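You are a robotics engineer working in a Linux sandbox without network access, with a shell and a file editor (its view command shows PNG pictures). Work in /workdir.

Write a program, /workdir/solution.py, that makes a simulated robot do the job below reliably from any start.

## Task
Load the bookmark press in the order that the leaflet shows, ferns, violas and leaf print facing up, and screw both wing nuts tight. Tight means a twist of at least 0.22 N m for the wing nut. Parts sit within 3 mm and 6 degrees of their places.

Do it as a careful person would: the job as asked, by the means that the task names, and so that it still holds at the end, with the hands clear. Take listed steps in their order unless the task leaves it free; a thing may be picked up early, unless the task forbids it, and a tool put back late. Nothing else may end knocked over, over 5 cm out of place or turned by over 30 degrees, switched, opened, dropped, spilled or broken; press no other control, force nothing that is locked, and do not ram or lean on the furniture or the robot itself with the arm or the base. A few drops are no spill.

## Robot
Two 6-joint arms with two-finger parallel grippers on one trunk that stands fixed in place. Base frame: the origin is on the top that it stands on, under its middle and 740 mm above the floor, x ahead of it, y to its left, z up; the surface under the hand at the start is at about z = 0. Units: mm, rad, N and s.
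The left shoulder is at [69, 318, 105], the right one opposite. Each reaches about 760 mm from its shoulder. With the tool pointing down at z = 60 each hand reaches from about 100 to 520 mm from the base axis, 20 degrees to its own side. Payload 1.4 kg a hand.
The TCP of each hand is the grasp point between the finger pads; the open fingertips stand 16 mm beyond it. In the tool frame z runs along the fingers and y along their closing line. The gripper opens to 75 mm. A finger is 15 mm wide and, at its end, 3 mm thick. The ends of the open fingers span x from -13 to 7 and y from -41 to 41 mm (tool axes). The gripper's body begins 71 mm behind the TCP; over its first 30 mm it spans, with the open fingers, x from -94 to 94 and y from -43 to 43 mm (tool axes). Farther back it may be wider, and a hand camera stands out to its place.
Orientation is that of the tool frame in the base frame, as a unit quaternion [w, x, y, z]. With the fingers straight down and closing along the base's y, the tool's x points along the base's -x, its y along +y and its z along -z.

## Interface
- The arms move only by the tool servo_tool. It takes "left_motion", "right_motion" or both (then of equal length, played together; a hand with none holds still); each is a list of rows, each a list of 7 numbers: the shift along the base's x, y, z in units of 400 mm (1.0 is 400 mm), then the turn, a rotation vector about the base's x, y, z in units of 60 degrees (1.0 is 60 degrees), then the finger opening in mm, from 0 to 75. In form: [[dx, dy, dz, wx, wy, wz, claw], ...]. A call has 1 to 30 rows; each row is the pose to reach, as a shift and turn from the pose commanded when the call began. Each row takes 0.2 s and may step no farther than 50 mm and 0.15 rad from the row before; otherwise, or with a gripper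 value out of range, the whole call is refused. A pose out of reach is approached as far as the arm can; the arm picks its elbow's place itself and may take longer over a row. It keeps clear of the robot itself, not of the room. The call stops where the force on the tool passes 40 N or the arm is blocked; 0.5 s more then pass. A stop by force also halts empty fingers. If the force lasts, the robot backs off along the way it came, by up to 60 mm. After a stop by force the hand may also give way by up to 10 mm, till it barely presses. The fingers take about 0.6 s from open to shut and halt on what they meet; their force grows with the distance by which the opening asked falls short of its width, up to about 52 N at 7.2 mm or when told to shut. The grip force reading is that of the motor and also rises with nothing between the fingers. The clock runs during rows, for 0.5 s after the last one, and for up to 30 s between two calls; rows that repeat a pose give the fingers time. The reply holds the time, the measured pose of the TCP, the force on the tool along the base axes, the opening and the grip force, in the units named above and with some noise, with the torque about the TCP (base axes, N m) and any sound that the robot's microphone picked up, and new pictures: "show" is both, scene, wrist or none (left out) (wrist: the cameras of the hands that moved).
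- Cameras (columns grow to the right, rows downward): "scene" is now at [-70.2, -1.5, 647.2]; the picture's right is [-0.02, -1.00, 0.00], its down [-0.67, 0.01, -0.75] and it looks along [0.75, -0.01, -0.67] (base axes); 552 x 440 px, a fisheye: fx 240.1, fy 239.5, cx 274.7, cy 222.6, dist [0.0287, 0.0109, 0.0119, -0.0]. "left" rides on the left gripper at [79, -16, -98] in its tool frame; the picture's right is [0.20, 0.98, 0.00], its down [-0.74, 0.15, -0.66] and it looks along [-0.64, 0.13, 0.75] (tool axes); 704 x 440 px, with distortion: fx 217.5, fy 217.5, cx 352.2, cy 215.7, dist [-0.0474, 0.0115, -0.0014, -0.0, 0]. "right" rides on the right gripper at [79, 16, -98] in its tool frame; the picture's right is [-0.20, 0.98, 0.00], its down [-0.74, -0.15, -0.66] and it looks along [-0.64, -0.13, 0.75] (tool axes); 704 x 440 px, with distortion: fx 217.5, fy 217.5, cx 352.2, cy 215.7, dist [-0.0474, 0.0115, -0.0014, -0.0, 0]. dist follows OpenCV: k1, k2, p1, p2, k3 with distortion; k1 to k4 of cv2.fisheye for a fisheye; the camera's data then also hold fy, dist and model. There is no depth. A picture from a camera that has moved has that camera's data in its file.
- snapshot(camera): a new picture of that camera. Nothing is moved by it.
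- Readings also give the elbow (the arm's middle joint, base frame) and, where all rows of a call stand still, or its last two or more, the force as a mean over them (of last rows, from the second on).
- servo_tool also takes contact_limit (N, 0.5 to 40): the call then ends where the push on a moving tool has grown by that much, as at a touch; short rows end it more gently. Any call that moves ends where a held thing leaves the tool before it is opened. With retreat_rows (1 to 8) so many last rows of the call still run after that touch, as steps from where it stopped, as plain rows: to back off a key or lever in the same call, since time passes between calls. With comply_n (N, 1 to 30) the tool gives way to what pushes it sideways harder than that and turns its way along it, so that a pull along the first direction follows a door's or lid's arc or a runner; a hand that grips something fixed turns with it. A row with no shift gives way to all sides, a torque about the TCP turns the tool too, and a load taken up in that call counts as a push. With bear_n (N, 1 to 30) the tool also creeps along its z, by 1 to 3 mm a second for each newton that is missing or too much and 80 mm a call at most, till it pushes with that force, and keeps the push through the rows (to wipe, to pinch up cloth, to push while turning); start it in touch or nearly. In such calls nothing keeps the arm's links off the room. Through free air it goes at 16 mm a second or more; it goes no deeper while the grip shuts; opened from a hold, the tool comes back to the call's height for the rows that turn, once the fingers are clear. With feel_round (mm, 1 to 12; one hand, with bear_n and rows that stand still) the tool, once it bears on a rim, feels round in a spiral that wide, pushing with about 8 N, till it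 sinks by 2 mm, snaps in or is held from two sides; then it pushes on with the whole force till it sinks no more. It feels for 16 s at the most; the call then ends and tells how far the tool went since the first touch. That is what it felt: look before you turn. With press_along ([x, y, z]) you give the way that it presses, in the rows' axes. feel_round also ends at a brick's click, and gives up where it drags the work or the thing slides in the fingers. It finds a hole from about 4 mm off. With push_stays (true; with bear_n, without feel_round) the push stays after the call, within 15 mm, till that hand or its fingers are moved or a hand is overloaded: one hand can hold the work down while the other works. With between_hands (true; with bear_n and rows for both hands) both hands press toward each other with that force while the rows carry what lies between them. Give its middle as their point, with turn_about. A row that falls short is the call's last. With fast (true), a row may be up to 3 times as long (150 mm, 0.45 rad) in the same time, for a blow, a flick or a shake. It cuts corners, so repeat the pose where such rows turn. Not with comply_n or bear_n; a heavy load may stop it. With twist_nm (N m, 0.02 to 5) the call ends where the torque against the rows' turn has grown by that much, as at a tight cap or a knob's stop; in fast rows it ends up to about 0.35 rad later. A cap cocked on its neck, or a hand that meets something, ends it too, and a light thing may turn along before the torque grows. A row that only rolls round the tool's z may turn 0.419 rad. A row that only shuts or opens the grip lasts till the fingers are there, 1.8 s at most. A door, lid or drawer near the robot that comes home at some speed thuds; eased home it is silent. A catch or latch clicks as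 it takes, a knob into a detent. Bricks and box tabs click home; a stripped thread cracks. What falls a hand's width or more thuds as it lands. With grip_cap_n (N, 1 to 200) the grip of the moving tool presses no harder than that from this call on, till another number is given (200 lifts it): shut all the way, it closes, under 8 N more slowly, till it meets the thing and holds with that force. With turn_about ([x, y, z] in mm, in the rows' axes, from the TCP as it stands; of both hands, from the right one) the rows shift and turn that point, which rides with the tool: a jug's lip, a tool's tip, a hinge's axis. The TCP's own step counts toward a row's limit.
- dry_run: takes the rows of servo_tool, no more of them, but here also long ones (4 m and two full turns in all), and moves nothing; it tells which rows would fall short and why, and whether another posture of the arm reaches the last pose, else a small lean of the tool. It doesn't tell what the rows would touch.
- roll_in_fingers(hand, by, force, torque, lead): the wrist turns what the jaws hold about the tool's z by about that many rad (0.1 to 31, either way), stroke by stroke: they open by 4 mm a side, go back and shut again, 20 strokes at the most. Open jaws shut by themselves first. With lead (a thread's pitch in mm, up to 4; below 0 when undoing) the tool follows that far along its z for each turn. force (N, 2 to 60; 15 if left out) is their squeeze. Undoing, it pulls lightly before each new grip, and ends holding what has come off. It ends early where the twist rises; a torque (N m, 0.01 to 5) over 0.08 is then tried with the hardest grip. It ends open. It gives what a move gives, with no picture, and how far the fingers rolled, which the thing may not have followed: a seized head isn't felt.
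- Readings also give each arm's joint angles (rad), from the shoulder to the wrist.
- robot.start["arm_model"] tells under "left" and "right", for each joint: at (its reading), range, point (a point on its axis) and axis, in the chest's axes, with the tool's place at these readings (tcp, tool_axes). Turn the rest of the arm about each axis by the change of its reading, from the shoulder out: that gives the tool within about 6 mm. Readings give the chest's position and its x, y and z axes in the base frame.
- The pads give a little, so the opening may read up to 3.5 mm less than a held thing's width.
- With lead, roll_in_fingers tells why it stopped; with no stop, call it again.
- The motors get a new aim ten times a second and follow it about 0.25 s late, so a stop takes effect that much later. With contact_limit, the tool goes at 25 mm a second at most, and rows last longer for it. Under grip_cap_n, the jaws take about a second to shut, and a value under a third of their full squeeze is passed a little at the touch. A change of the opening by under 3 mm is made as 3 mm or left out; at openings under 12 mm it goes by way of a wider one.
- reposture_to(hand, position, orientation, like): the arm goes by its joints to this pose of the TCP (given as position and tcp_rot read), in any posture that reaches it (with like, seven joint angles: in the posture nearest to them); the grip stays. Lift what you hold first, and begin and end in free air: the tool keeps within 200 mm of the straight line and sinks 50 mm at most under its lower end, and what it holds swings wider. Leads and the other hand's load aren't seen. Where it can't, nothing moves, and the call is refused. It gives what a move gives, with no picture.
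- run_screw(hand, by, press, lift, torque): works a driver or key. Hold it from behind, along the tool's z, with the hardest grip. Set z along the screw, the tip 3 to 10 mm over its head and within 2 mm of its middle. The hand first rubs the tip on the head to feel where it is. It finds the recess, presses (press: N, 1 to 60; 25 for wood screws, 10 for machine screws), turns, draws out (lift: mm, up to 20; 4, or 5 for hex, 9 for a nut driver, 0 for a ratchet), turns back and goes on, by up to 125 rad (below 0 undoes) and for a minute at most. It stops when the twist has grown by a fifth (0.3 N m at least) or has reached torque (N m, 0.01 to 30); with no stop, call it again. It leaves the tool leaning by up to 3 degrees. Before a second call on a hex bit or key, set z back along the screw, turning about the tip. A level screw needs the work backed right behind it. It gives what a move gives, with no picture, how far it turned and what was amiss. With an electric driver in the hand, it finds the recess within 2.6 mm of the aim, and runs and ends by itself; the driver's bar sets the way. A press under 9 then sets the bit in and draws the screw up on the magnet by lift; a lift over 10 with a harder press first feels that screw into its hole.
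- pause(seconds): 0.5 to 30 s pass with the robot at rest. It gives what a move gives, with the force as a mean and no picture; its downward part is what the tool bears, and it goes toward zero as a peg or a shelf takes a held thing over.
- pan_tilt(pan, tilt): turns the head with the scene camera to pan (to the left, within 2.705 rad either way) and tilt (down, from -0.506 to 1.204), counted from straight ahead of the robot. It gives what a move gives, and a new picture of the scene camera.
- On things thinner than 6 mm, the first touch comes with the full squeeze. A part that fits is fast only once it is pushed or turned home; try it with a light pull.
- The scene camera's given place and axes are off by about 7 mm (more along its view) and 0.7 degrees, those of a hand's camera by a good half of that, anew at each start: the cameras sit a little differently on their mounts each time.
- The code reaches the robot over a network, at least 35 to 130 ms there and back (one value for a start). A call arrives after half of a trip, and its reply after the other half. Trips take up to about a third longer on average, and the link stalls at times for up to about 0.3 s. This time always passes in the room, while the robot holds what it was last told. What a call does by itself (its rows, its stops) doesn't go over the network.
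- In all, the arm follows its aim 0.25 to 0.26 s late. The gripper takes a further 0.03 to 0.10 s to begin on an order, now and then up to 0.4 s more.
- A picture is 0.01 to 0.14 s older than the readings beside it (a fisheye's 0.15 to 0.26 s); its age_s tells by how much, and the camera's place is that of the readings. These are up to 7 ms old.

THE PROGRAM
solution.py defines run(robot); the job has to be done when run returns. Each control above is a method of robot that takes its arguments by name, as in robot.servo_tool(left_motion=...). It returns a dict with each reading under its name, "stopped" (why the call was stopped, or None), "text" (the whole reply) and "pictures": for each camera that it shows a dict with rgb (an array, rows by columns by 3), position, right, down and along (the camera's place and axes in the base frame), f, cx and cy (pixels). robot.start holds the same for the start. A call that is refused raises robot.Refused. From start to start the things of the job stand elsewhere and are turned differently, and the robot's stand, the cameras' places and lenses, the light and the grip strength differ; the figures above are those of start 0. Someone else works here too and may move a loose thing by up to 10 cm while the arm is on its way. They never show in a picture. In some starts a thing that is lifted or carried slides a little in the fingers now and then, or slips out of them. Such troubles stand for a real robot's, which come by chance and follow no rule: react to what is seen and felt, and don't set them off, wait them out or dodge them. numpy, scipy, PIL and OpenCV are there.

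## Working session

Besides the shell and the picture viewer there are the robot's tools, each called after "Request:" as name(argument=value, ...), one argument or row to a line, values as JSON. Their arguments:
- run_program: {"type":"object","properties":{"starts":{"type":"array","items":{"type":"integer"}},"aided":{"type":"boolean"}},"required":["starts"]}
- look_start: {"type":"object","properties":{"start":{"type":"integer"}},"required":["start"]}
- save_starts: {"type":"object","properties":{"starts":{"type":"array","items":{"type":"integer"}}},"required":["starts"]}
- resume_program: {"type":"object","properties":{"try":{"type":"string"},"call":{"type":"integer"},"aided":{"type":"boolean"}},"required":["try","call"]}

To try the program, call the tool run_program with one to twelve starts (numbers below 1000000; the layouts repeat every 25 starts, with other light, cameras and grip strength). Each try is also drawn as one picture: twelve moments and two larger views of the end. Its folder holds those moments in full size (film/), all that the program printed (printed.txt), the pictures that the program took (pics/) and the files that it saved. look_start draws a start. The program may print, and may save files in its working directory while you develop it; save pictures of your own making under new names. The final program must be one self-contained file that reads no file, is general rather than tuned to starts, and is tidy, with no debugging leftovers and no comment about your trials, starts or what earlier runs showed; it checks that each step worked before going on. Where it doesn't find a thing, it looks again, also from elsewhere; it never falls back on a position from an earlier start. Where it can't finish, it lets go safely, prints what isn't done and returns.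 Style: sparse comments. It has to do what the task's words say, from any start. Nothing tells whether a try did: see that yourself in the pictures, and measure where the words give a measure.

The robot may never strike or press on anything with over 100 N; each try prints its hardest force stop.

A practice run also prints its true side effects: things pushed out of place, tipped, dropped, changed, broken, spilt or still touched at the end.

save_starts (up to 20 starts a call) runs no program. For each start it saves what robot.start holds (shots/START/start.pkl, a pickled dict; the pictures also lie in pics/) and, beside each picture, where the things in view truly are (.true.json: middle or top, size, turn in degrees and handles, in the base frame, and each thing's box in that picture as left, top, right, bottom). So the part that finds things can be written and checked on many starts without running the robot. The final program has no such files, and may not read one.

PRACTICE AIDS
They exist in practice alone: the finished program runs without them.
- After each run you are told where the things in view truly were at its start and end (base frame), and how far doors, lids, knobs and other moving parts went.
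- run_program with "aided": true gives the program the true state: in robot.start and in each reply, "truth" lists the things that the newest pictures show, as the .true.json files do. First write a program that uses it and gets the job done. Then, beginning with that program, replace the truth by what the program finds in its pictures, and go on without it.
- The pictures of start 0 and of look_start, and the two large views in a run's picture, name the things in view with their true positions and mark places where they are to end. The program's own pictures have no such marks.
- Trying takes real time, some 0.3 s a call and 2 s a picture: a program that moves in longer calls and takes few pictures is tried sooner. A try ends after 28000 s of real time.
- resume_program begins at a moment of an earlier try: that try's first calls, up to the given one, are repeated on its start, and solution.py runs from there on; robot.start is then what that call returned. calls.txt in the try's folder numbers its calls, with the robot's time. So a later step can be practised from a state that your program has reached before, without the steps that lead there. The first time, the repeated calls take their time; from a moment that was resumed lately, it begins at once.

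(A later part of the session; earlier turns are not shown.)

View /workdir/a.png

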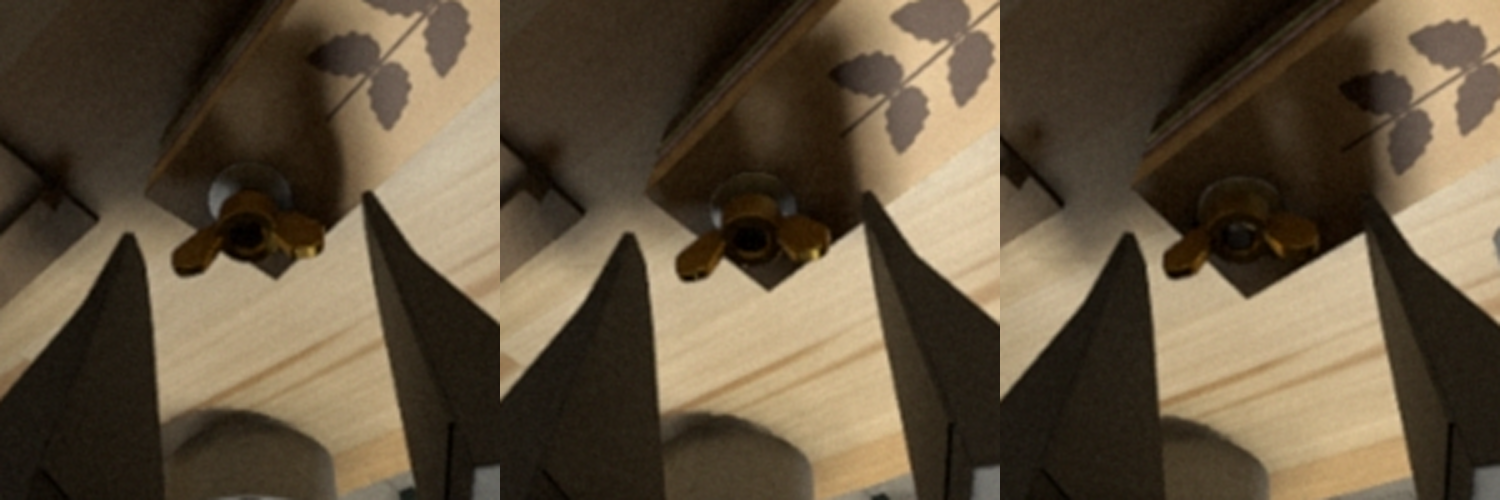

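```bash
cd /workdir && ls && wc -l src/*.py dev/*.py && cat src/a_geometry.py src/b_models.py
```

```text
a.png
b.png
dev
maps.png
maps.py
pics
runs
shots
solution.py
src
start0
survey.py
   168 src/a_geometry.py
   166 src/b_models.py
   181 src/c_vision.py
   174 src/e_hand.py
   108 src/f_survey.py
   137 src/g_room.py
    64 src/h_watch.py
   111 src/i_plates.py
  1261 dev/_sol.py
  1109 dev/all.py
     4 dev/build.py
    35 dev/e1.py
    21 dev/e2.py
    29 dev/e3.py
    11 dev/e4.py
    16 dev/e5.py
    96 dev/e6.py
    21 dev/e7.py
    14 dev/grid.py
    17 dev/kin0.py
    15 dev/leaf.py
    40 dev/lib.py
    14 dev/mont.py
    29 dev/replay.py
    12 dev/t1.py
    16 dev/t10.py
    19 dev/t11.py
    32 dev/t12.py
     9 dev/t13.py
     4 dev/t14.py
     6 dev/t15.py
    11 dev/t16.py
    39 dev/t2.py
    22 dev/t3.py
    34 dev/t4.py
    13 dev/t5.py
    43 dev/t6.py
    17 dev/t7.py
    40 dev/t8.py
    16 dev/t9.py
    23 dev/tail_log.py
    20 dev/v0.py
    42 dev/v1.py
    88 dev/x_exp.py
    52 dev/x_lib.py
    10 dev/x_say.py
    31 dev/x_truth.py
  4440 total
"""Loads the bookmark press and tightens its wing nuts. Units: mm, rad, N."""
import itertools

import cv2
import numpy as np
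from scipy.linalg import block_diag
from scipy.sparse.csgraph import dijkstra
from scipy.spatial.distance import cdist
from scipy.spatial.transform import Rotation

DEG = np.pi / 180
X, Y, Z = np.eye(3)


class Trouble(Exception):
    """A step did not work; it may be tried again."""


# ---------------------------------------------------------------- geometry

def rot(vector):
    vector = np.asarray(vector, float)
    return Rotation.from_rotvec(vector.reshape(-1, 3)).as_matrix().reshape(vector.shape[:-1] + (3, 3))


def pose(position=(0, 0, 0), axes=np.eye(3)):
    position = np.asarray(position, float)
    T = np.zeros(np.broadcast_shapes(position.shape[:-1], axes.shape[:-2]) + (4, 4))
    T[..., :3, :3], T[..., :3, 3], T[..., 3, 3] = axes, position, 1
    return T


def shift(x=0., y=0., z=0.):
    return pose((x, y, z))


def turn(axis, angle):
    return pose(axes=rot(np.multiply.outer(angle, axis)))


def inv(T):
    back = np.swapaxes(T[..., :3, :3], -1, -2)
    return pose(-(back @ T[..., :3, 3:])[..., 0], back)


def exp6(step):
    step = np.asarray(step, float)
    return pose(step[..., :3], rot(step[..., 3:]))


def log6(T):
    turned = Rotation.from_matrix(T[..., :3, :3].reshape(-1, 3, 3)).as_rotvec()
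    return np.concatenate([T[..., :3, 3], turned.reshape(T.shape[:-2] + (3,))], -1)


def adjoint(T):
    """Carries a small step from the frame T into the frame that T is given in."""
    axes = T[:3, :3]
    return np.block([[axes, np.cross(T[:3, 3], axes.T).T], [0 * axes, axes]])


def apply(T, points):
    return np.asarray(points, float) @ np.swapaxes(T[..., :3, :3], -1, -2) + (
        T[..., None, :3, 3] if T.ndim > 2 else T[:3, 3])


def norm(vectors):
    return np.linalg.norm(vectors, axis=-1)


def unit(vectors):
    return vectors / (norm(vectors)[..., None] + 1e-12)


def wrap(angle, period=2 * np.pi):
    return (angle + period / 2) % period - period / 2


def level(x, y, z, yaw):
    return pose((x, y, z), rot(Z * yaw))


def yaw_of(T):
    return np.arctan2(T[1, 0], T[0, 0])


def between(A, B, parts):
    turned = log6(pose(axes=B[:3, :3] @ A[:3, :3].T))[3:]
    parts = np.asarray(parts, float)[:, None]
    return pose(A[:3, 3] + parts * (B[:3, 3] - A[:3, 3]), rot(parts * turned) @ A[:3, :3])


DOWN = turn(Y, np.pi)


def downward(yaw=0., pitch=0., lean=0.):
    """Tool axes with the fingers down and the camera looking toward yaw; pitch raises the camera's side."""
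    return turn(Z, yaw) @ turn(X, lean) @ turn(Y, pitch) @ DOWN


# ---------------------------------------------------------------- kinematics

SHOULDER_OUT, UPPER_ARM, FOREARM, FOREARM_BEND, WRIST_LINK = 20., 264., 252.25, .24, 74.
WRIST_TO_TCP = np.array([44., 0., 166.3])
LOWEST = np.array([-2.5, -1.536, .45, -1.536, .3, -2.059])
HIGHEST = np.array([2.5, 2.059, 3.054, 1.536, 2.84, 2.059])


def forward(q, foot):
    """Tool poses and the points shoulder, elbow, forearm's end and wrist for joint angles q."""
    out = np.stack([np.cos(q[..., 0]), np.sin(q[..., 0]), 0 * q[..., 0]], -1)
    pitches = np.cumsum(q[..., 1:4], -1)
    points = [foot + SHOULDER_OUT * out]
    for length, pitch in zip((UPPER_ARM, FOREARM, WRIST_LINK), np.moveaxis(pitches - [0, FOREARM_BEND, 0], -1, 0)):
        points.append(points[-1] + length * (np.sin(pitch)[..., None] * out + np.cos(pitch)[..., None] * Z))
    axes = (rot(q[..., :1] * Z) @ rot(pitches[..., 2:] * Y) @ rot((q[..., 4:5] - np.pi / 2) * X)
            @ rot(q[..., 5:] * Z))
    return pose(points[-1] + axes @ WRIST_TO_TCP, axes), np.stack(points, -2)


def inverse(T, foot):
    axes = T[..., :3, :3]
    wrist = T[..., :3, 3] - axes @ WRIST_TO_TCP - foot
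    heading = np.arctan2(wrist[..., 1], wrist[..., 0])
    local = rot(-heading[..., None] * Z) @ axes
    pitch = np.arctan2(local[..., 0, 2], local[..., 2, 2]) % (2 * np.pi)
    swing = np.arccos(np.clip(local[..., 1, 2], -1, 1))
    roll = np.arctan2(local[..., 1, 0], local[..., 1, 1])
    out = norm(wrist[..., :2]) - SHOULDER_OUT - WRIST_LINK * np.sin(pitch)
    up = wrist[..., 2] - WRIST_LINK * np.cos(pitch)
    bend = np.arccos(np.clip((out ** 2 + up ** 2 - UPPER_ARM ** 2 - FOREARM ** 2) / (2 * UPPER_ARM * FOREARM), -1, 1))
    lift = np.arctan2(out, up) - np.arctan2(FOREARM * np.sin(bend), UPPER_ARM + FOREARM * np.cos(bend))
    elbow = bend + FOREARM_BEND
    return np.stack([heading, lift, elbow, pitch - lift - elbow, swing, roll], -1)


def joint_room(q):
    return np.minimum(q - LOWEST, HIGHEST - q).min(-1)


# Errors of an arm: joint zeros, place and tilt of its foot, seat of the gripper, sag at three joints, camera seat.
ERROR_SPREAD = np.r_[np.array([1, .7, .7, 2.5, 2, 3]) * DEG, 9, 4, 2.5, .5 * DEG, .7 * DEG, .7, .7, 1, [.25 * DEG] * 3,
                     [.25 * DEG] * 3, .2, .2, .2, [.25 * DEG] * 3]
SAG, PLAY = np.array([.3, .75, .55]) * DEG, .1 * DEG


def joint_errors(q, slack, errors):
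    extra, sag = np.zeros(q.shape) + errors[:6], SAG + errors[17:20]
    extra[..., 0] += slack * PLAY
    extra[..., 1] += sag[0] * np.sin(q[..., 1])
    extra[..., 3] += sag[1] * np.sin(q[..., 1:4].sum(-1))
    extra[..., 4] += sag[2] * np.cos(q[..., 4])
    return extra


def foot_error(foot, errors):
    return pose(foot + errors[6:9], rot(np.r_[errors[9:11], 0])) @ pose(-foot)


def true_tool(q, slack, foot, errors):
    return foot_error(foot, errors) @ forward(q + joint_errors(q, slack, errors), foot)[0] @ exp6(errors[11:17])


def joints_for(T, foot, errors):
    q = inverse(inv(foot_error(foot, errors)) @ T @ inv(exp6(errors[11:17])), foot)
    return q - joint_errors(q - joint_errors(q, 0, errors), 0, errors)


# ---------------------------------------------------------------- shapes of the things

PLATE = np.array([100., 25.])
STUD_X, STUD_RADIUS, STUD_TOP, HOLE_RADIUS, BASE_TOP, REST_TOP = 82., 4., 58., 4.7, 18., 16.
WASHER_RADIUS, WASHER_HOLE, WASHER_THICK, WASHER_X, WASHER_TOP, BOARD_TOP = 12., 4.5, 2., 22., 20., 8.
HUB_RADIUS, BORE_RADIUS, HUB_HEIGHT, WING_THICK, WING_WIDEST, NUT_HEIGHT = 8.3, 4.2, 10., 3., 13.5, 21.
PITCH = 1.25
WING = np.array([(8.3, 2.7), (12.3, 3.5), (18.8, 9.8), (19.9, 13.5), (18.7, 19), (16.8, 20.8), (11.6, 20.3),
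                 (7.4, 10.3)])
THICKNESS = {'fern': 4., 'viola': 4., 'spacer': 4., 'top': 12.}
LEAFLET = np.array([210., 148.5])
LEAFLET_LEAN = turn(X, 63 * DEG) @ shift(y=LEAFLET[1])
TIP = 15.7
FINGER_OUTLINE = np.array([(-35.8, 0, -25), (-6.4, 0, 14.5), (4.7, 0, 15), (6.7, 2.1, TIP), (6.75, 7.3, -12.8),
                           (6.6, 23, -50)])


def edge_rows(points, along, outward, darker=0., weight=1.):
    """Edge samples: point, direction, the way out of the face, whether the face is the darker side, weight."""
    rows = np.zeros((len(points), 11))
    rows[:, :3], rows[:, 3:6], rows[:, 6:9], rows[:, 9], rows[:, 10] = points, along, outward, darker, weight
    return rows


def segment(a, b, outward, count, **kind):
    a, b = np.asarray(a, float), np.asarray(b, float)
    return edge_rows(a + np.outer((np.arange(count) + .5) / count, b - a), unit(b - a), outward, **kind)


def ring(centre, radius, count, **kind):
    angles = np.arange(count) * 2 * np.pi / count
    out = np.c_[np.cos(angles), np.sin(angles), 0 * angles]
    return edge_rows(centre + radius * out, np.cross(Z, out), out, **kind)


def slab_edges(half, top, bottom, eye, step=5., **kind):
    rows = []
    for (normal, along, reach, length), side in itertools.product(((X, Y, *half), (Y, X, *half[::-1])), (1, -1)):
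        middle, count = side * reach * normal, max(12, int(2 * length / step))
        facing = side * eye @ normal > reach + 5
        for z in (top, bottom) if facing and top - bottom > 5 else (top,):
            rows.append(segment(middle - length * along + z * Z, middle + length * along + z * Z, side * normal,
                                count, **(dict(weight=.6) if facing else kind)))
    return rows


def cylinder_sides(centre, radius, low, high, eye, count, **kind):
    toward = (eye - centre) * [1, 1, 0]
    if norm(toward) < radius + 6:
        return []
    back = radius / norm(toward)
    normals = [back * unit(toward) + side * np.sqrt(1 - back ** 2) * np.cross(Z, unit(toward)) for side in (1, -1)]
    return [segment(centre + radius * n + low * Z, centre + radius * n + high * Z, n, count, **kind) for n in normals]


def far_half(rows, eye, share=0.):
    return rows[(rows[:, 6:9] * unit(eye - rows[:, :3])).sum(1) < share]


def plate_edges(thickness):
    def edges(eye):
        holes = [ring(side * STUD_X * X, HOLE_RADIUS, 16, darker=.6, weight=1.3) for side in (1, -1)]
        return np.vstack(slab_edges(PLATE, 0, -thickness, eye) + holes)
    return edges


def stud_edges(side, low, eye):
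    centre = side * STUD_X * X
    count = int(np.clip((STUD_TOP - low) / 3, 6, 12))
    return cylinder_sides(centre, STUD_RADIUS - .2, low + 1, STUD_TOP - 1, eye, count, weight=1.3) + [
        far_half(ring(centre + (STUD_TOP - .3) * Z, STUD_RADIUS - .3, 16, weight=1.3), eye, .1)]


def press_edges(height):
    def edges(eye):
        kind = dict(darker=.6) if height == BASE_TOP else {}
        return np.vstack(slab_edges(PLATE, height - .3, 0, eye, **kind) + stud_edges(1, height, eye)
                         + stud_edges(-1, height, eye))
    return edges


def washer_edges(eye):
    return np.vstack([ring(0 * Z, WASHER_RADIUS, 32), ring(0 * Z, WASHER_HOLE, 12, weight=.7)])


def board_edges(washers):
    def edges(eye):
        rims = [ring(side * WASHER_X * X + WASHER_TOP * Z, WASHER_RADIUS, 20) for side in washers]
        return np.vstack(slab_edges((95., 25.), BOARD_TOP, 0, eye, darker=.4) + rims)
    return edges


def nut_edges(eye):
    rows = cylinder_sides(0 * Z, HUB_RADIUS, 0, HUB_HEIGHT, eye, 6)
    for z, seen in ((0, eye[2] < 0), (HUB_HEIGHT, eye[2] > HUB_HEIGHT)):
        rim = ring(z * Z, HUB_RADIUS, 24)
        if not seen:
            rim = rim[(rim[:, 6:9] * (eye - rim[:, :3])).sum(1) > 0]
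        rows += [rim, ring(z * Z, BORE_RADIUS, 14)] if seen else [rim]
    for side, (a, b) in itertools.product((1, -1), zip(WING[:-1], WING[1:])):
        a, b = np.array([side * a[0], 0, a[1]]), np.array([side * b[0], 0, b[1]])
        outward = side * np.cross(Y, unit(b - a))
        face = np.sign(eye[1]) * (-1 if outward @ (eye - a) > 0 else 1) * WING_THICK / 2 * Y
        rows.append(segment(a + face, b + face, outward, max(2, int(norm(b - a) / 1.6))))
    rows = np.vstack(rows)
    sight = rows[:, None, :3] + np.arange(1.5, 36, 1.5)[:, None] * unit(eye - rows[:, :3])[:, None]
    return rows[~in_nut(sight, -.4).any(1)]


def in_nut(points, margin=0.):
    x, y, z = np.moveaxis(points, -1, 0)
    hub = (np.hypot(x, y) < HUB_RADIUS + margin) & (abs(z - HUB_HEIGHT / 2) < HUB_HEIGHT / 2 + margin)
    wing = abs(y) < WING_THICK / 2 + margin
    for a, b in zip(WING, np.roll(WING, -1, 0)):
        along = unit(b - a)
        wing &= (abs(x) - a[0]) * along[1] - (z - a[1]) * along[0] < margin
    return hub | wing


def leaflet_edges(eye):
    return np.vstack(slab_edges(LEAFLET, 0, 0, eye, step=10.))


def finger_edges(gap):
    rows = []
    for side in (1, -1):
        corners = FINGER_OUTLINE * [1, side, 1] + side * gap / 2 * Y
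        for i, (count, outward) in enumerate(((12, -X), (5, Z), (2, Z), (9, side * Y), (7, side * Y))):
            rows.append(segment(corners[i], corners[i + 1], outward, count, darker=1.))
    return lambda eye: np.vstack(rows)


def box_corners(low, high):
    return np.array(list(itertools.product(*zip(low, high))), float)


def gripper_hulls(gap):
    hulls = [box_corners((-60, -50, -105), (8, 50, -77))]
    for side in (1, -1):
        tip = np.vstack([FINGER_OUTLINE[1:5], (-27, 0, -13), (-27, 7, -13)])
        root = np.vstack([tip[3:], (7, 0, -13), (7, 24, -52), (7, 0, -70), (7, 24, -76), (-70, 0, -70), (-70, 24, -70)])
        hulls += [part * [1, side, 1] + side * gap / 2 * Y for part in (tip, root)]
    return hulls + [box_corners((-20, gap / 2 - 40, -80), (7, gap / 2 + 24, -68))]


def press_boxes(height):
    return [((-100, -25, 0), (100, 25, height))] + [((x - 4, -4, 0), (x + 4, 4, STUD_TOP)) for x in (-STUD_X, STUD_X)]


def rest_boxes(width):
    return [((-70, -width / 2, 0), (70, width / 2, 3.5))] + [
        ((x - 4, -width / 2, 0), (x + 4, width / 2, REST_TOP)) for x in (-50, 50)]


SHAPES = {kind: (plate_edges(thick), [((-100, -25, -thick), (100, 25, 0))]) for kind, thick in THICKNESS.items()}
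SHAPES.update(
    base=(press_edges(BASE_TOP), press_boxes(BASE_TOP)),
    board=(board_edges(()), [((-95, -25, 0), (95, 25, BOARD_TOP))] + [
        ((x - 4, -4, 0), (x + 4, 4, 22)) for x in (-75, -WASHER_X, WASHER_X, 75)]),
    washer=(washer_edges, [((-12, -12, -WASHER_THICK), (12, 12, 0))]),
    nut=(nut_edges, [((-8, -8, 0), (8, 8, HUB_HEIGHT)), ((-20, -1.5, 4), (20, 1.5, NUT_HEIGHT))]),
    leaflet=(leaflet_edges, [((-218, -155, -150), (218, 156, 8))]),
    wide_rest=(None, rest_boxes(220)),
    rest=(None, rest_boxes(140)))
```

```bash
cd /workdir && cat src/c_vision.py src/e_hand.py
```

```text
# ---------------------------------------------------------------- pictures

def sample(image, where):
    flat = where.reshape(-1, 2).astype(np.float32)
    padded = np.pad(flat, ((0, -len(flat) % 512), (0, 0))).reshape(-1, 512, 2)
    if not len(flat):
        return np.zeros(where.shape[:-1] + image.shape[2:], image.dtype)
    values = cv2.remap(image, padded, None, cv2.INTER_LINEAR, borderMode=cv2.BORDER_REPLICATE)
    return values.reshape((-1,) + image.shape[2:])[:len(flat)].reshape(where.shape[:-1] + image.shape[2:])


def blur(image, sigma):
    return cv2.GaussianBlur(image, (0, 0), sigma)


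def edge_field(rgb, sigma=1., floor=.03):
    """Per pixel: the doubled-angle direction of the colour edge and the brightness gradient, both saturating."""
    logs = blur(np.log(rgb + 25), sigma)
    grey = logs.mean(2, keepdims=True)
    mixed = grey + 2 * (logs - grey)
    gx, gy = (cv2.Sobel(mixed, cv2.CV_32F, *d) / 8 for d in ((1, 0), (0, 1)))
    power = (gx * gx + gy * gy).sum(2)
    scale = 1 / (power + max(floor ** 2, 6 * np.median(power)))
    return np.dstack([(gx * gx - gy * gy).sum(2) * scale, 2 * (gx * gy).sum(2) * scale,
                      gx.mean(2) * np.sqrt(3 * scale), gy.mean(2) * np.sqrt(3 * scale)]).astype(np.float32)


def agreement(field, normals, darker):
    nx, ny = normals[..., 0], normals[..., 1]
    along = field[..., 0] * (nx * nx - ny * ny) + field[..., 1] * 2 * nx * ny
    return along + darker * np.minimum(field[..., 2] * nx + field[..., 3] * ny, 0) * 1.5


class View:
    """One picture, the pose of its camera and the part of it that is not hidden."""

    def __init__(self, picture, camera=None):
        self.lens = picture
        self.raw = picture['rgb'].astype(np.float32)
        self.rgb = blur(self.raw, .6)
        u, _, v = np.linalg.svd(np.c_[picture['right'], picture['down'], picture['along']])
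        self.camera = pose(picture['position'], u @ v) if camera is None else camera
        self.open = np.pad(np.ones(np.subtract(self.raw.shape[:2], 6), np.float32), 3)
        self.fields = {}

    def pixels(self, local):
        lens, k = self.lens, self.lens['dist']
        if lens['model'] == 'fisheye':
            across = norm(local[..., :2]) + 1e-9
            a = np.minimum(np.arctan2(across, local[..., 2]), 1.6)
            scale = a * (1 + k[0] * a ** 2 + k[1] * a ** 4 + k[2] * a ** 6 + k[3] * a ** 8) / across
            x, y = local[..., 0] * scale, local[..., 1] * scale
        else:
            u, v = (local[..., i] / np.maximum(local[..., 2], 1) for i in (0, 1))
            r2 = np.minimum(u * u + v * v, 6)
            scale = 1 + k[0] * r2 + k[1] * r2 ** 2 + k[4] * r2 ** 3
            x = u * scale + 2 * k[2] * u * v + k[3] * (r2 + 2 * u * u)
            y = v * scale + k[2] * (r2 + 2 * v * v) + 2 * k[3] * u * v
        return np.clip(np.stack([lens['cx'] + lens['f'] * x, lens['cy'] + lens['fy'] * y], -1), -5000, 5000)

    def project(self, T, points):
        return self.pixels(apply(inv(self.camera) @ T, points))

    def hide(self, T, corners, margin=2):
        local = apply(inv(self.camera) @ T, corners)
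        local = (local[:, None] + np.linspace(0, 1, 7)[:, None, None, None] * (local - local[:, None])).reshape(-1, 3)
        local = local[local[:, 2] > 5]
        if len(local) > 2:
            hull = cv2.convexHull(self.pixels(local).round().astype(np.int32))
            cv2.fillConvexPoly(self.open, hull, 0)
            cv2.polylines(self.open, [hull], True, 0, 2 * margin + 1)

    def field(self, sigma):
        if sigma not in self.fields:
            self.fields[sigma] = blur(self.field(0), sigma) if sigma else edge_field(self.raw)
        return self.fields[sigma]

    def eye(self, T):
        return apply(inv(T), self.camera[:3, 3])

    def outline(self, model, T):
        """The model's visible edge samples, with pixels, outward normals and their motion with the pose."""
        rows = model(self.eye(T))
        where = self.project(T, rows[:, :3])
        shown = sample(self.open, where) > .99
        share = rows[shown, 10].sum() / rows[:, 10].sum()
        rows, where = rows[shown], where[shown]
        slope = np.stack([self.project(T, rows[:, :3] + .01 * axis) - where for axis in (X, Y, Z)], -1) / .01
        along = unit((slope @ rows[:, 3:6, None])[..., 0])
        normals = along[:, ::-1] * [1, -1]
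        normals *= np.where((normals * (slope @ rows[:, 6:9, None])[..., 0]).sum(1) < 0, -1, 1)[:, None]
        motion = np.concatenate([slope, np.cross(rows[:, None, :3], slope)], -1)
        return rows, where, normals, motion, share

    def nearest_edges(self, where, normals, darker, reach):
        steps = np.arange(-reach - 1, reach + 1.01, .5)
        line = where[:, None] + steps[:, None] * normals[:, None]
        aside = (normals[:, ::-1] * [1, -1])[:, None]
        profile = sum(sample(self.rgb, line + k * aside) for k in (-.8, 0, .8)) / 3
        change = profile[:, 2:] - profile[:, :-2]
        grey = change.mean(2, keepdims=True)
        size = norm(grey + 1.5 * (change - grey))
        size *= np.where(grey[..., 0] < 0, 1 - darker[:, None], 1)
        contrast = (size / (profile[:, 1:-1].mean(2) + 30))[:, 1:-1]
        peak = (size[:, 1:-1] >= size[:, 2:]) & (size[:, 1:-1] > size[:, :-2])
        merit = peak * contrast / (contrast + .12) * np.exp(-.5 * (steps[2:-2] / (.6 * reach)) ** 2)
        i, k = np.arange(len(where)), merit.argmax(1)
        a, b, c = size[i, k], size[i, k + 1], size[i, k + 2]
        offsets = steps[k + 2] + np.clip(.25 * (a - c) / np.minimum(a - 2 * b + c, -1e-6), -.25, .25)
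        return offsets, peak[i, k] * contrast[i, k] ** 2 / (contrast[i, k] ** 2 + .05 ** 2)


class Fit:
    def __init__(self, pose, information, score, share):
        self.pose, self.information, self.score, self.share = pose, information, score, share


def covariance(spread):
    spread = np.asarray(spread, float)
    return np.diag(spread ** 2) if spread.ndim == 1 else spread


def refine(view, model, T, expected, spread, reaches=(3, 2, 2, 1.5, 1.5)):
    stiffness = np.linalg.inv(covariance(spread))
    for reach in reaches:
        rows, where, normals, motion, share = view.outline(model, T)
        if len(rows) < 8:
            return Fit(T, np.zeros((6, 6)), 0., 0.)
        offsets, strength = view.nearest_edges(where, normals, rows[:, 9], reach)
        slope = (normals[:, None] @ motion)[:, 0]
        astray, step = log6(inv(expected) @ T), np.zeros(6)
        for _ in range(4):
            weights = rows[:, 10] * strength / (1 + ((offsets - slope @ step) / (reach / 3)) ** 2) / .8 ** 2
            information = slope.T @ (weights[:, None] * slope)
            step = np.linalg.solve(information + stiffness, slope.T @ (weights * offsets) - stiffness @ astray)
        T = T @ exp6(step)
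    hits = np.clip(agreement(sample(view.field(0), where), normals, rows[:, 9]), 0, 1) ** .5
    hits *= strength * np.exp(-.5 * ((offsets - slope @ step) / .8) ** 2)
    return Fit(T, information, np.average(hits, weights=rows[:, 10]), share)


def rough_poses(view, model, T, spread, count=1500, modes=5):
    """Poses within the spread whose outlines lie best on the picture's edges."""
    rows, where, normals, motion, _ = view.outline(model, T)
    if len(rows) < 8:
        return [T]
    random = np.random.default_rng(0)
    root = np.linalg.cholesky(covariance(spread))
    keep = slice(None, None, max(1, len(rows) // 70))
    rows, where, normals, motion = rows[keep], where[keep], normals[keep], motion[keep] @ root
    across = (normals[:, None] @ motion)[:, 0]
    metric = across.T @ across / len(across)
    sizes, ways = np.linalg.eigh(metric)
    tries = np.r_[np.zeros((1, 6)), 1.2 * random.normal(size=(count, 6))]
    for sigma in (3, 2, 1.3, .8):
        if sigma > .8 and sizes.sum() < (sigma / 2) ** 2:
            continue
        moved = where + np.einsum('nij,kj->kni', motion, tries)
        merit = agreement(sample(view.field(sigma), moved), normals, rows[:, 9]) * sample(view.open, moved)
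        merit = np.average(merit, 1, rows[:, 10]) - .004 * (tries ** 2).sum(1)
        best, order = [], tries[np.argsort(-merit)[:300]]
        while len(order) and len(best) < 2 * modes:
            best.append(order[0])
            order = order[(((order - order[0]) @ metric) * (order - order[0])).sum(1) > (.8 * sigma) ** 2]
        jitter = random.normal(size=(count // 2, 6)) * np.minimum(.4 * sigma / np.sqrt(abs(sizes) + 1e-9), .5)
        tries = np.r_[best, np.resize(best, jitter.shape) + jitter @ ways.T]
    return [T @ exp6(root @ step) for step in best[:modes]]


def locate(view, model, expected, spread):
    """The pose near the expected one at which the model's edges best meet those in the picture."""
    stiffness = np.linalg.inv(covariance(spread))

    def merit(fit):
        astray = log6(inv(expected) @ fit.pose)
        return fit.score * min(1., fit.share / .3) - .003 * astray @ stiffness @ astray

    fits = [refine(view, model, T, expected, spread, (4, 3, 2)) for T in rough_poses(view, model, expected, spread)]
    return refine(view, model, max(fits, key=merit).pose, expected, spread, (2, 1.5, 1.5))


# ---------------------------------------------------------------- hands

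def gripper_balls(gap):
    """Balls (x, y, z, radius) that cover the gripper and its camera."""
    balls = [(x, y, z, 16) for x in (-78, -44, -8) for y in (-34, 0, 34) for z in (-87,)]
    balls += [(-44, 0, z, 38) for z in (-115, -150)] + [(86, y, -106, 22) for y in (-18, 18)] + [(40, 0, -118, 18)]
    for z, back, thick in ((TIP - 1, -6, 2), (10, -9, 3), (4, -14, 4), (-4, -20, 5.5), (-13, -27, 7.3),
                           (-25, -36, 12), (-40, -48, 19), (-60, -66, 24)):
        r = thick / 2
        for x, side in itertools.product(np.linspace(6.7 - r, back + r, 3), (1, -1)):
            balls.append((x, side * (gap / 2 + r), z, r))
    return np.array(balls, float)


class Hand:
    def __init__(self, robot, name):
        start, model = robot.start, robot.start['arm_model'][name]
        self.robot, self.name = robot, name
        self.foot = np.r_[model['point'][0][:2], 0] + start['chest position']
        self.mirrored = model['axis'][0][2] < 0
        self.errors = np.zeros(len(ERROR_SPREAD))
        self.q, self.slack, self.held, self.grasp = None, 0., None, None
        self.read(start)
        self.aim, self.opening, self.home = self.q.copy(), 75., self.tool()[:3, 3]
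        self.mount = inv(forward(self.q, self.foot)[0]) @ View(start['pictures'][name]).camera

    def read(self, reply):
        q = np.array(reply[self.name + '_joint angles'])[[0, 1, 3, 4, 5, 6]]
        if self.mirrored:
            q = q * [-1, 1, 1, 1, -1, -1] + [0, 0, 0, 0, np.pi, 0]
        q = inverse(pose(reply[self.name + '_position'], forward(q, self.foot)[0][:3, :3]), self.foot)
        if self.q is not None:
            self.slack = np.clip(self.slack - (q[0] - self.q[0]) / PLAY, -1, 1)
        self.q, self.reply = q, reply
        self.gap = reply[self.name + '_finger_gap']
        self.force = np.array(reply.get(self.name + '_mean force', reply[self.name + '_ft_force']))
        self.torque = np.array(reply[self.name + '_wrist_torque'])

    def tool(self):
        return true_tool(self.q, self.slack, self.foot, self.errors)

    def aimed(self):
        return true_tool(self.aim, 0, self.foot, self.errors)

    def joints(self, T):
        return joints_for(T, self.foot, self.errors)

    def reaches(self, T, room=.03):
        return joint_room(self.joints(T)) > room

    def balls(self, q, gap, loaded=False):
        """Centres and radii of balls that cover what the hand holds, the gripper and, last, the arm's links."""
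        local = gripper_balls(gap)
        if loaded and self.held:
            load = self.held.balls()
            local = np.vstack([np.c_[apply(self.grasp, load[:, :3]), load[:, 3]], local])
        links = forward(q, self.foot)[1]
        limbs = [links[..., i, :] + t * (links[..., i + 1, :] - links[..., i, :])
                 for i in (0, 1) for t in (.25, .5, .75, 1)] + [links[..., 3, :]]
        centres = apply(true_tool(q, 0, self.foot, self.errors), local[:, :3])
        return np.concatenate([centres, np.stack(limbs, -2)], -2), np.r_[local[:, 3], [42.] * 8, 55.]

    def run(self, path, opening=None, rest=1, **options):
        """Plays joint targets as rows; returns whether they all ran."""
        self.opening = self.opening if opening is None else float(np.clip(opening, 0, 75))
        path = list(path) + [path[-1]] * rest
        while path:
            begin, poses = forward(self.aim, self.foot)[0], forward(np.array(path[:30]), self.foot)[0]
            turns = log6(pose(axes=poses[:, :3, :3] @ begin[:3, :3].T))[:, 3:]
            count = max(1, int(np.argmax(np.r_[norm(turns) > 3, True])))
            rows = np.c_[(poses[:, :3, 3] - begin[:3, 3]) / 400, turns / (60 * DEG), [self.opening] * len(poses)]
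            try:
                reply = self.robot.servo_tool(**{self.name + '_motion': rows[:count].tolist()}, **options)
            except self.robot.Refused as refusal:
                raise Trouble(f'a move was refused: {refusal}')
            self.read(reply)
            if reply['stopped'] or 'out of reach' in reply['text']:
                self.aim = self.q.copy()
                return False
            self.aim, path = path[count - 1], path[count:]
        return True

    def paced(self, path, step, swing=.13):
        """Resamples a dense joint path into rows that slow down toward the end."""
        poses = forward(path, self.foot)[0]
        moves = log6(inv(poses[:-1]) @ poses[1:])
        done = np.r_[0, np.cumsum(np.maximum(norm(moves[:, :3]) / step, norm(moves[:, 3:]) / swing) + 1e-9)]
        count = int(done[-1] * 1.05) + 2
        shares = np.minimum(np.arange(count, 0, -1) / 2.5, 1)
        marks = np.cumsum(shares) / shares.sum() * done[-1]
        return np.stack([np.interp(marks, done, column) for column in path.T], 1)

    def straight(self, *targets):
        stops = [self.aimed(), *targets]
        lines = [between(a, b, np.linspace(0, 1, 12)) for a, b in zip(stops, stops[1:])]
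        return self.joints(np.concatenate(lines))

    def glide(self, *targets, step=20., **options):
        path = self.straight(*targets)
        if joint_room(path).min() < min(-.005, joint_room(self.aim) - .005):
            raise Trouble('a pose is out of reach')
        return self.run(self.paced(path, step), **options)

    def creep(self, target, heights, points=((0, 25, TIP), (0, -25, TIP)), tolerance=.6, early=0):
        """Sinks through these heights over the target, steering these points of the tool onto it.

        The joints stick, and their error stays steady only while they keep moving one way.
        """
        points, steer, wanted = np.array(points, float), np.zeros(4), apply(target, points)
        middle = wanted.mean(0)
        arms = np.cross(Z, wanted - middle)
        self.glide(shift(z=heights[0] + 5) @ target, shift(z=heights[0]) @ target, step=8., rest=0)
        for done, height in enumerate(heights):
            off = wanted + height * Z - apply(self.tool(), points)
            miss = norm(off[:, :2]).max()
            if done == len(heights) - 1 or (done >= early > 0 and miss < tolerance):
                return miss
            step = np.r_[off.mean(0), (arms * off).sum() / ((arms ** 2).sum() + 1)]
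            step[[0, 1, 3]] *= miss > tolerance / 2
            steer = np.clip(steer + step * (.7 if done < 2 else .45), (-5, -5, -3.5, -.03), (5, 5, 6, .03))
            aim = pose(middle + steer[:3] + heights[done + 1] * Z) @ turn(Z, steer[3]) @ pose(-middle) @ target
            self.run([self.joints(aim)], rest=0)

    def nudge(self, move, step=4., **options):
        """A short straight move from the present aim, which keeps what steering has gained."""
        return self.glide(pose(move) @ self.aimed(), step=step, **options)

    def raised(self, T, height):
        """The pose above T, leaning outward and drawn in as far as the arm needs."""
        out = unit((T[:3, 3] - self.foot) * [1, 1, 0])
        choices = np.array([pose(T[:3, 3] + height * Z - 1.2 * lean * out, rot(np.cross(out, Z) * lean * DEG) @ T[:3, :3])
                            for lean in (0, 2, 4, 7, 10, 14)])
        return choices[np.argmax(self.reaches(choices))]

    def grip(self, opening, **options):
        return self.run([self.aim], opening, **options)

    def look(self):
        view = View(self.robot.snapshot(camera=self.name)['pictures'][self.name], self.tool() @ self.mount)
        view.hand, view.q, view.slack, view.gap = self, self.q, self.slack, self.gap
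        self.place_view(view)
        self.mask_view(view)
        return view

    def place_view(self, view):
        view.tool = true_tool(view.q, view.slack, self.foot, self.errors)
        view.camera = view.tool @ self.mount @ exp6(self.errors[20:])

    def mask_view(self, view):
        view.open[3:-3, 3:-3] = 1
        for hull in gripper_hulls(view.gap):
            view.hide(view.tool, hull)

    def camera_slopes(self, views):
        """How each view's camera moves with the arm's errors."""
        q, slack = np.array([view.q for view in views]), np.array([view.slack for view in views])
        cameras = [true_tool(q, slack, self.foot, errors) @ self.mount @ exp6(errors[20:])
                   for errors in self.errors + np.vstack([0 * ERROR_SPREAD, np.diag(ERROR_SPREAD) / 100])]
        return np.moveaxis(log6(inv(cameras[0]) @ np.array(cameras[1:])), 0, -1) / (ERROR_SPREAD / 100)

    def find_fingers(self, views):
        """Measures where the camera sits relative to the fingers."""
        spread, found = [4, 4, 4, .15 * DEG, .15 * DEG, .15 * DEG], []
        for view in views:
            view.open[3:-3, 3:-3] = 1
            fit = locate(view, finger_edges(view.gap), view.tool, spread)
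            found.append((fit.score, inv(fit.pose) @ view.camera))
        good = [T[:3, 3] for score, T in found if score > .8 * max(f[0] for f in found)]
        self.mount = pose(np.median(good, 0), self.mount[:3, :3])
        for view in views:
            self.place_view(view)
            self.mask_view(view)
```

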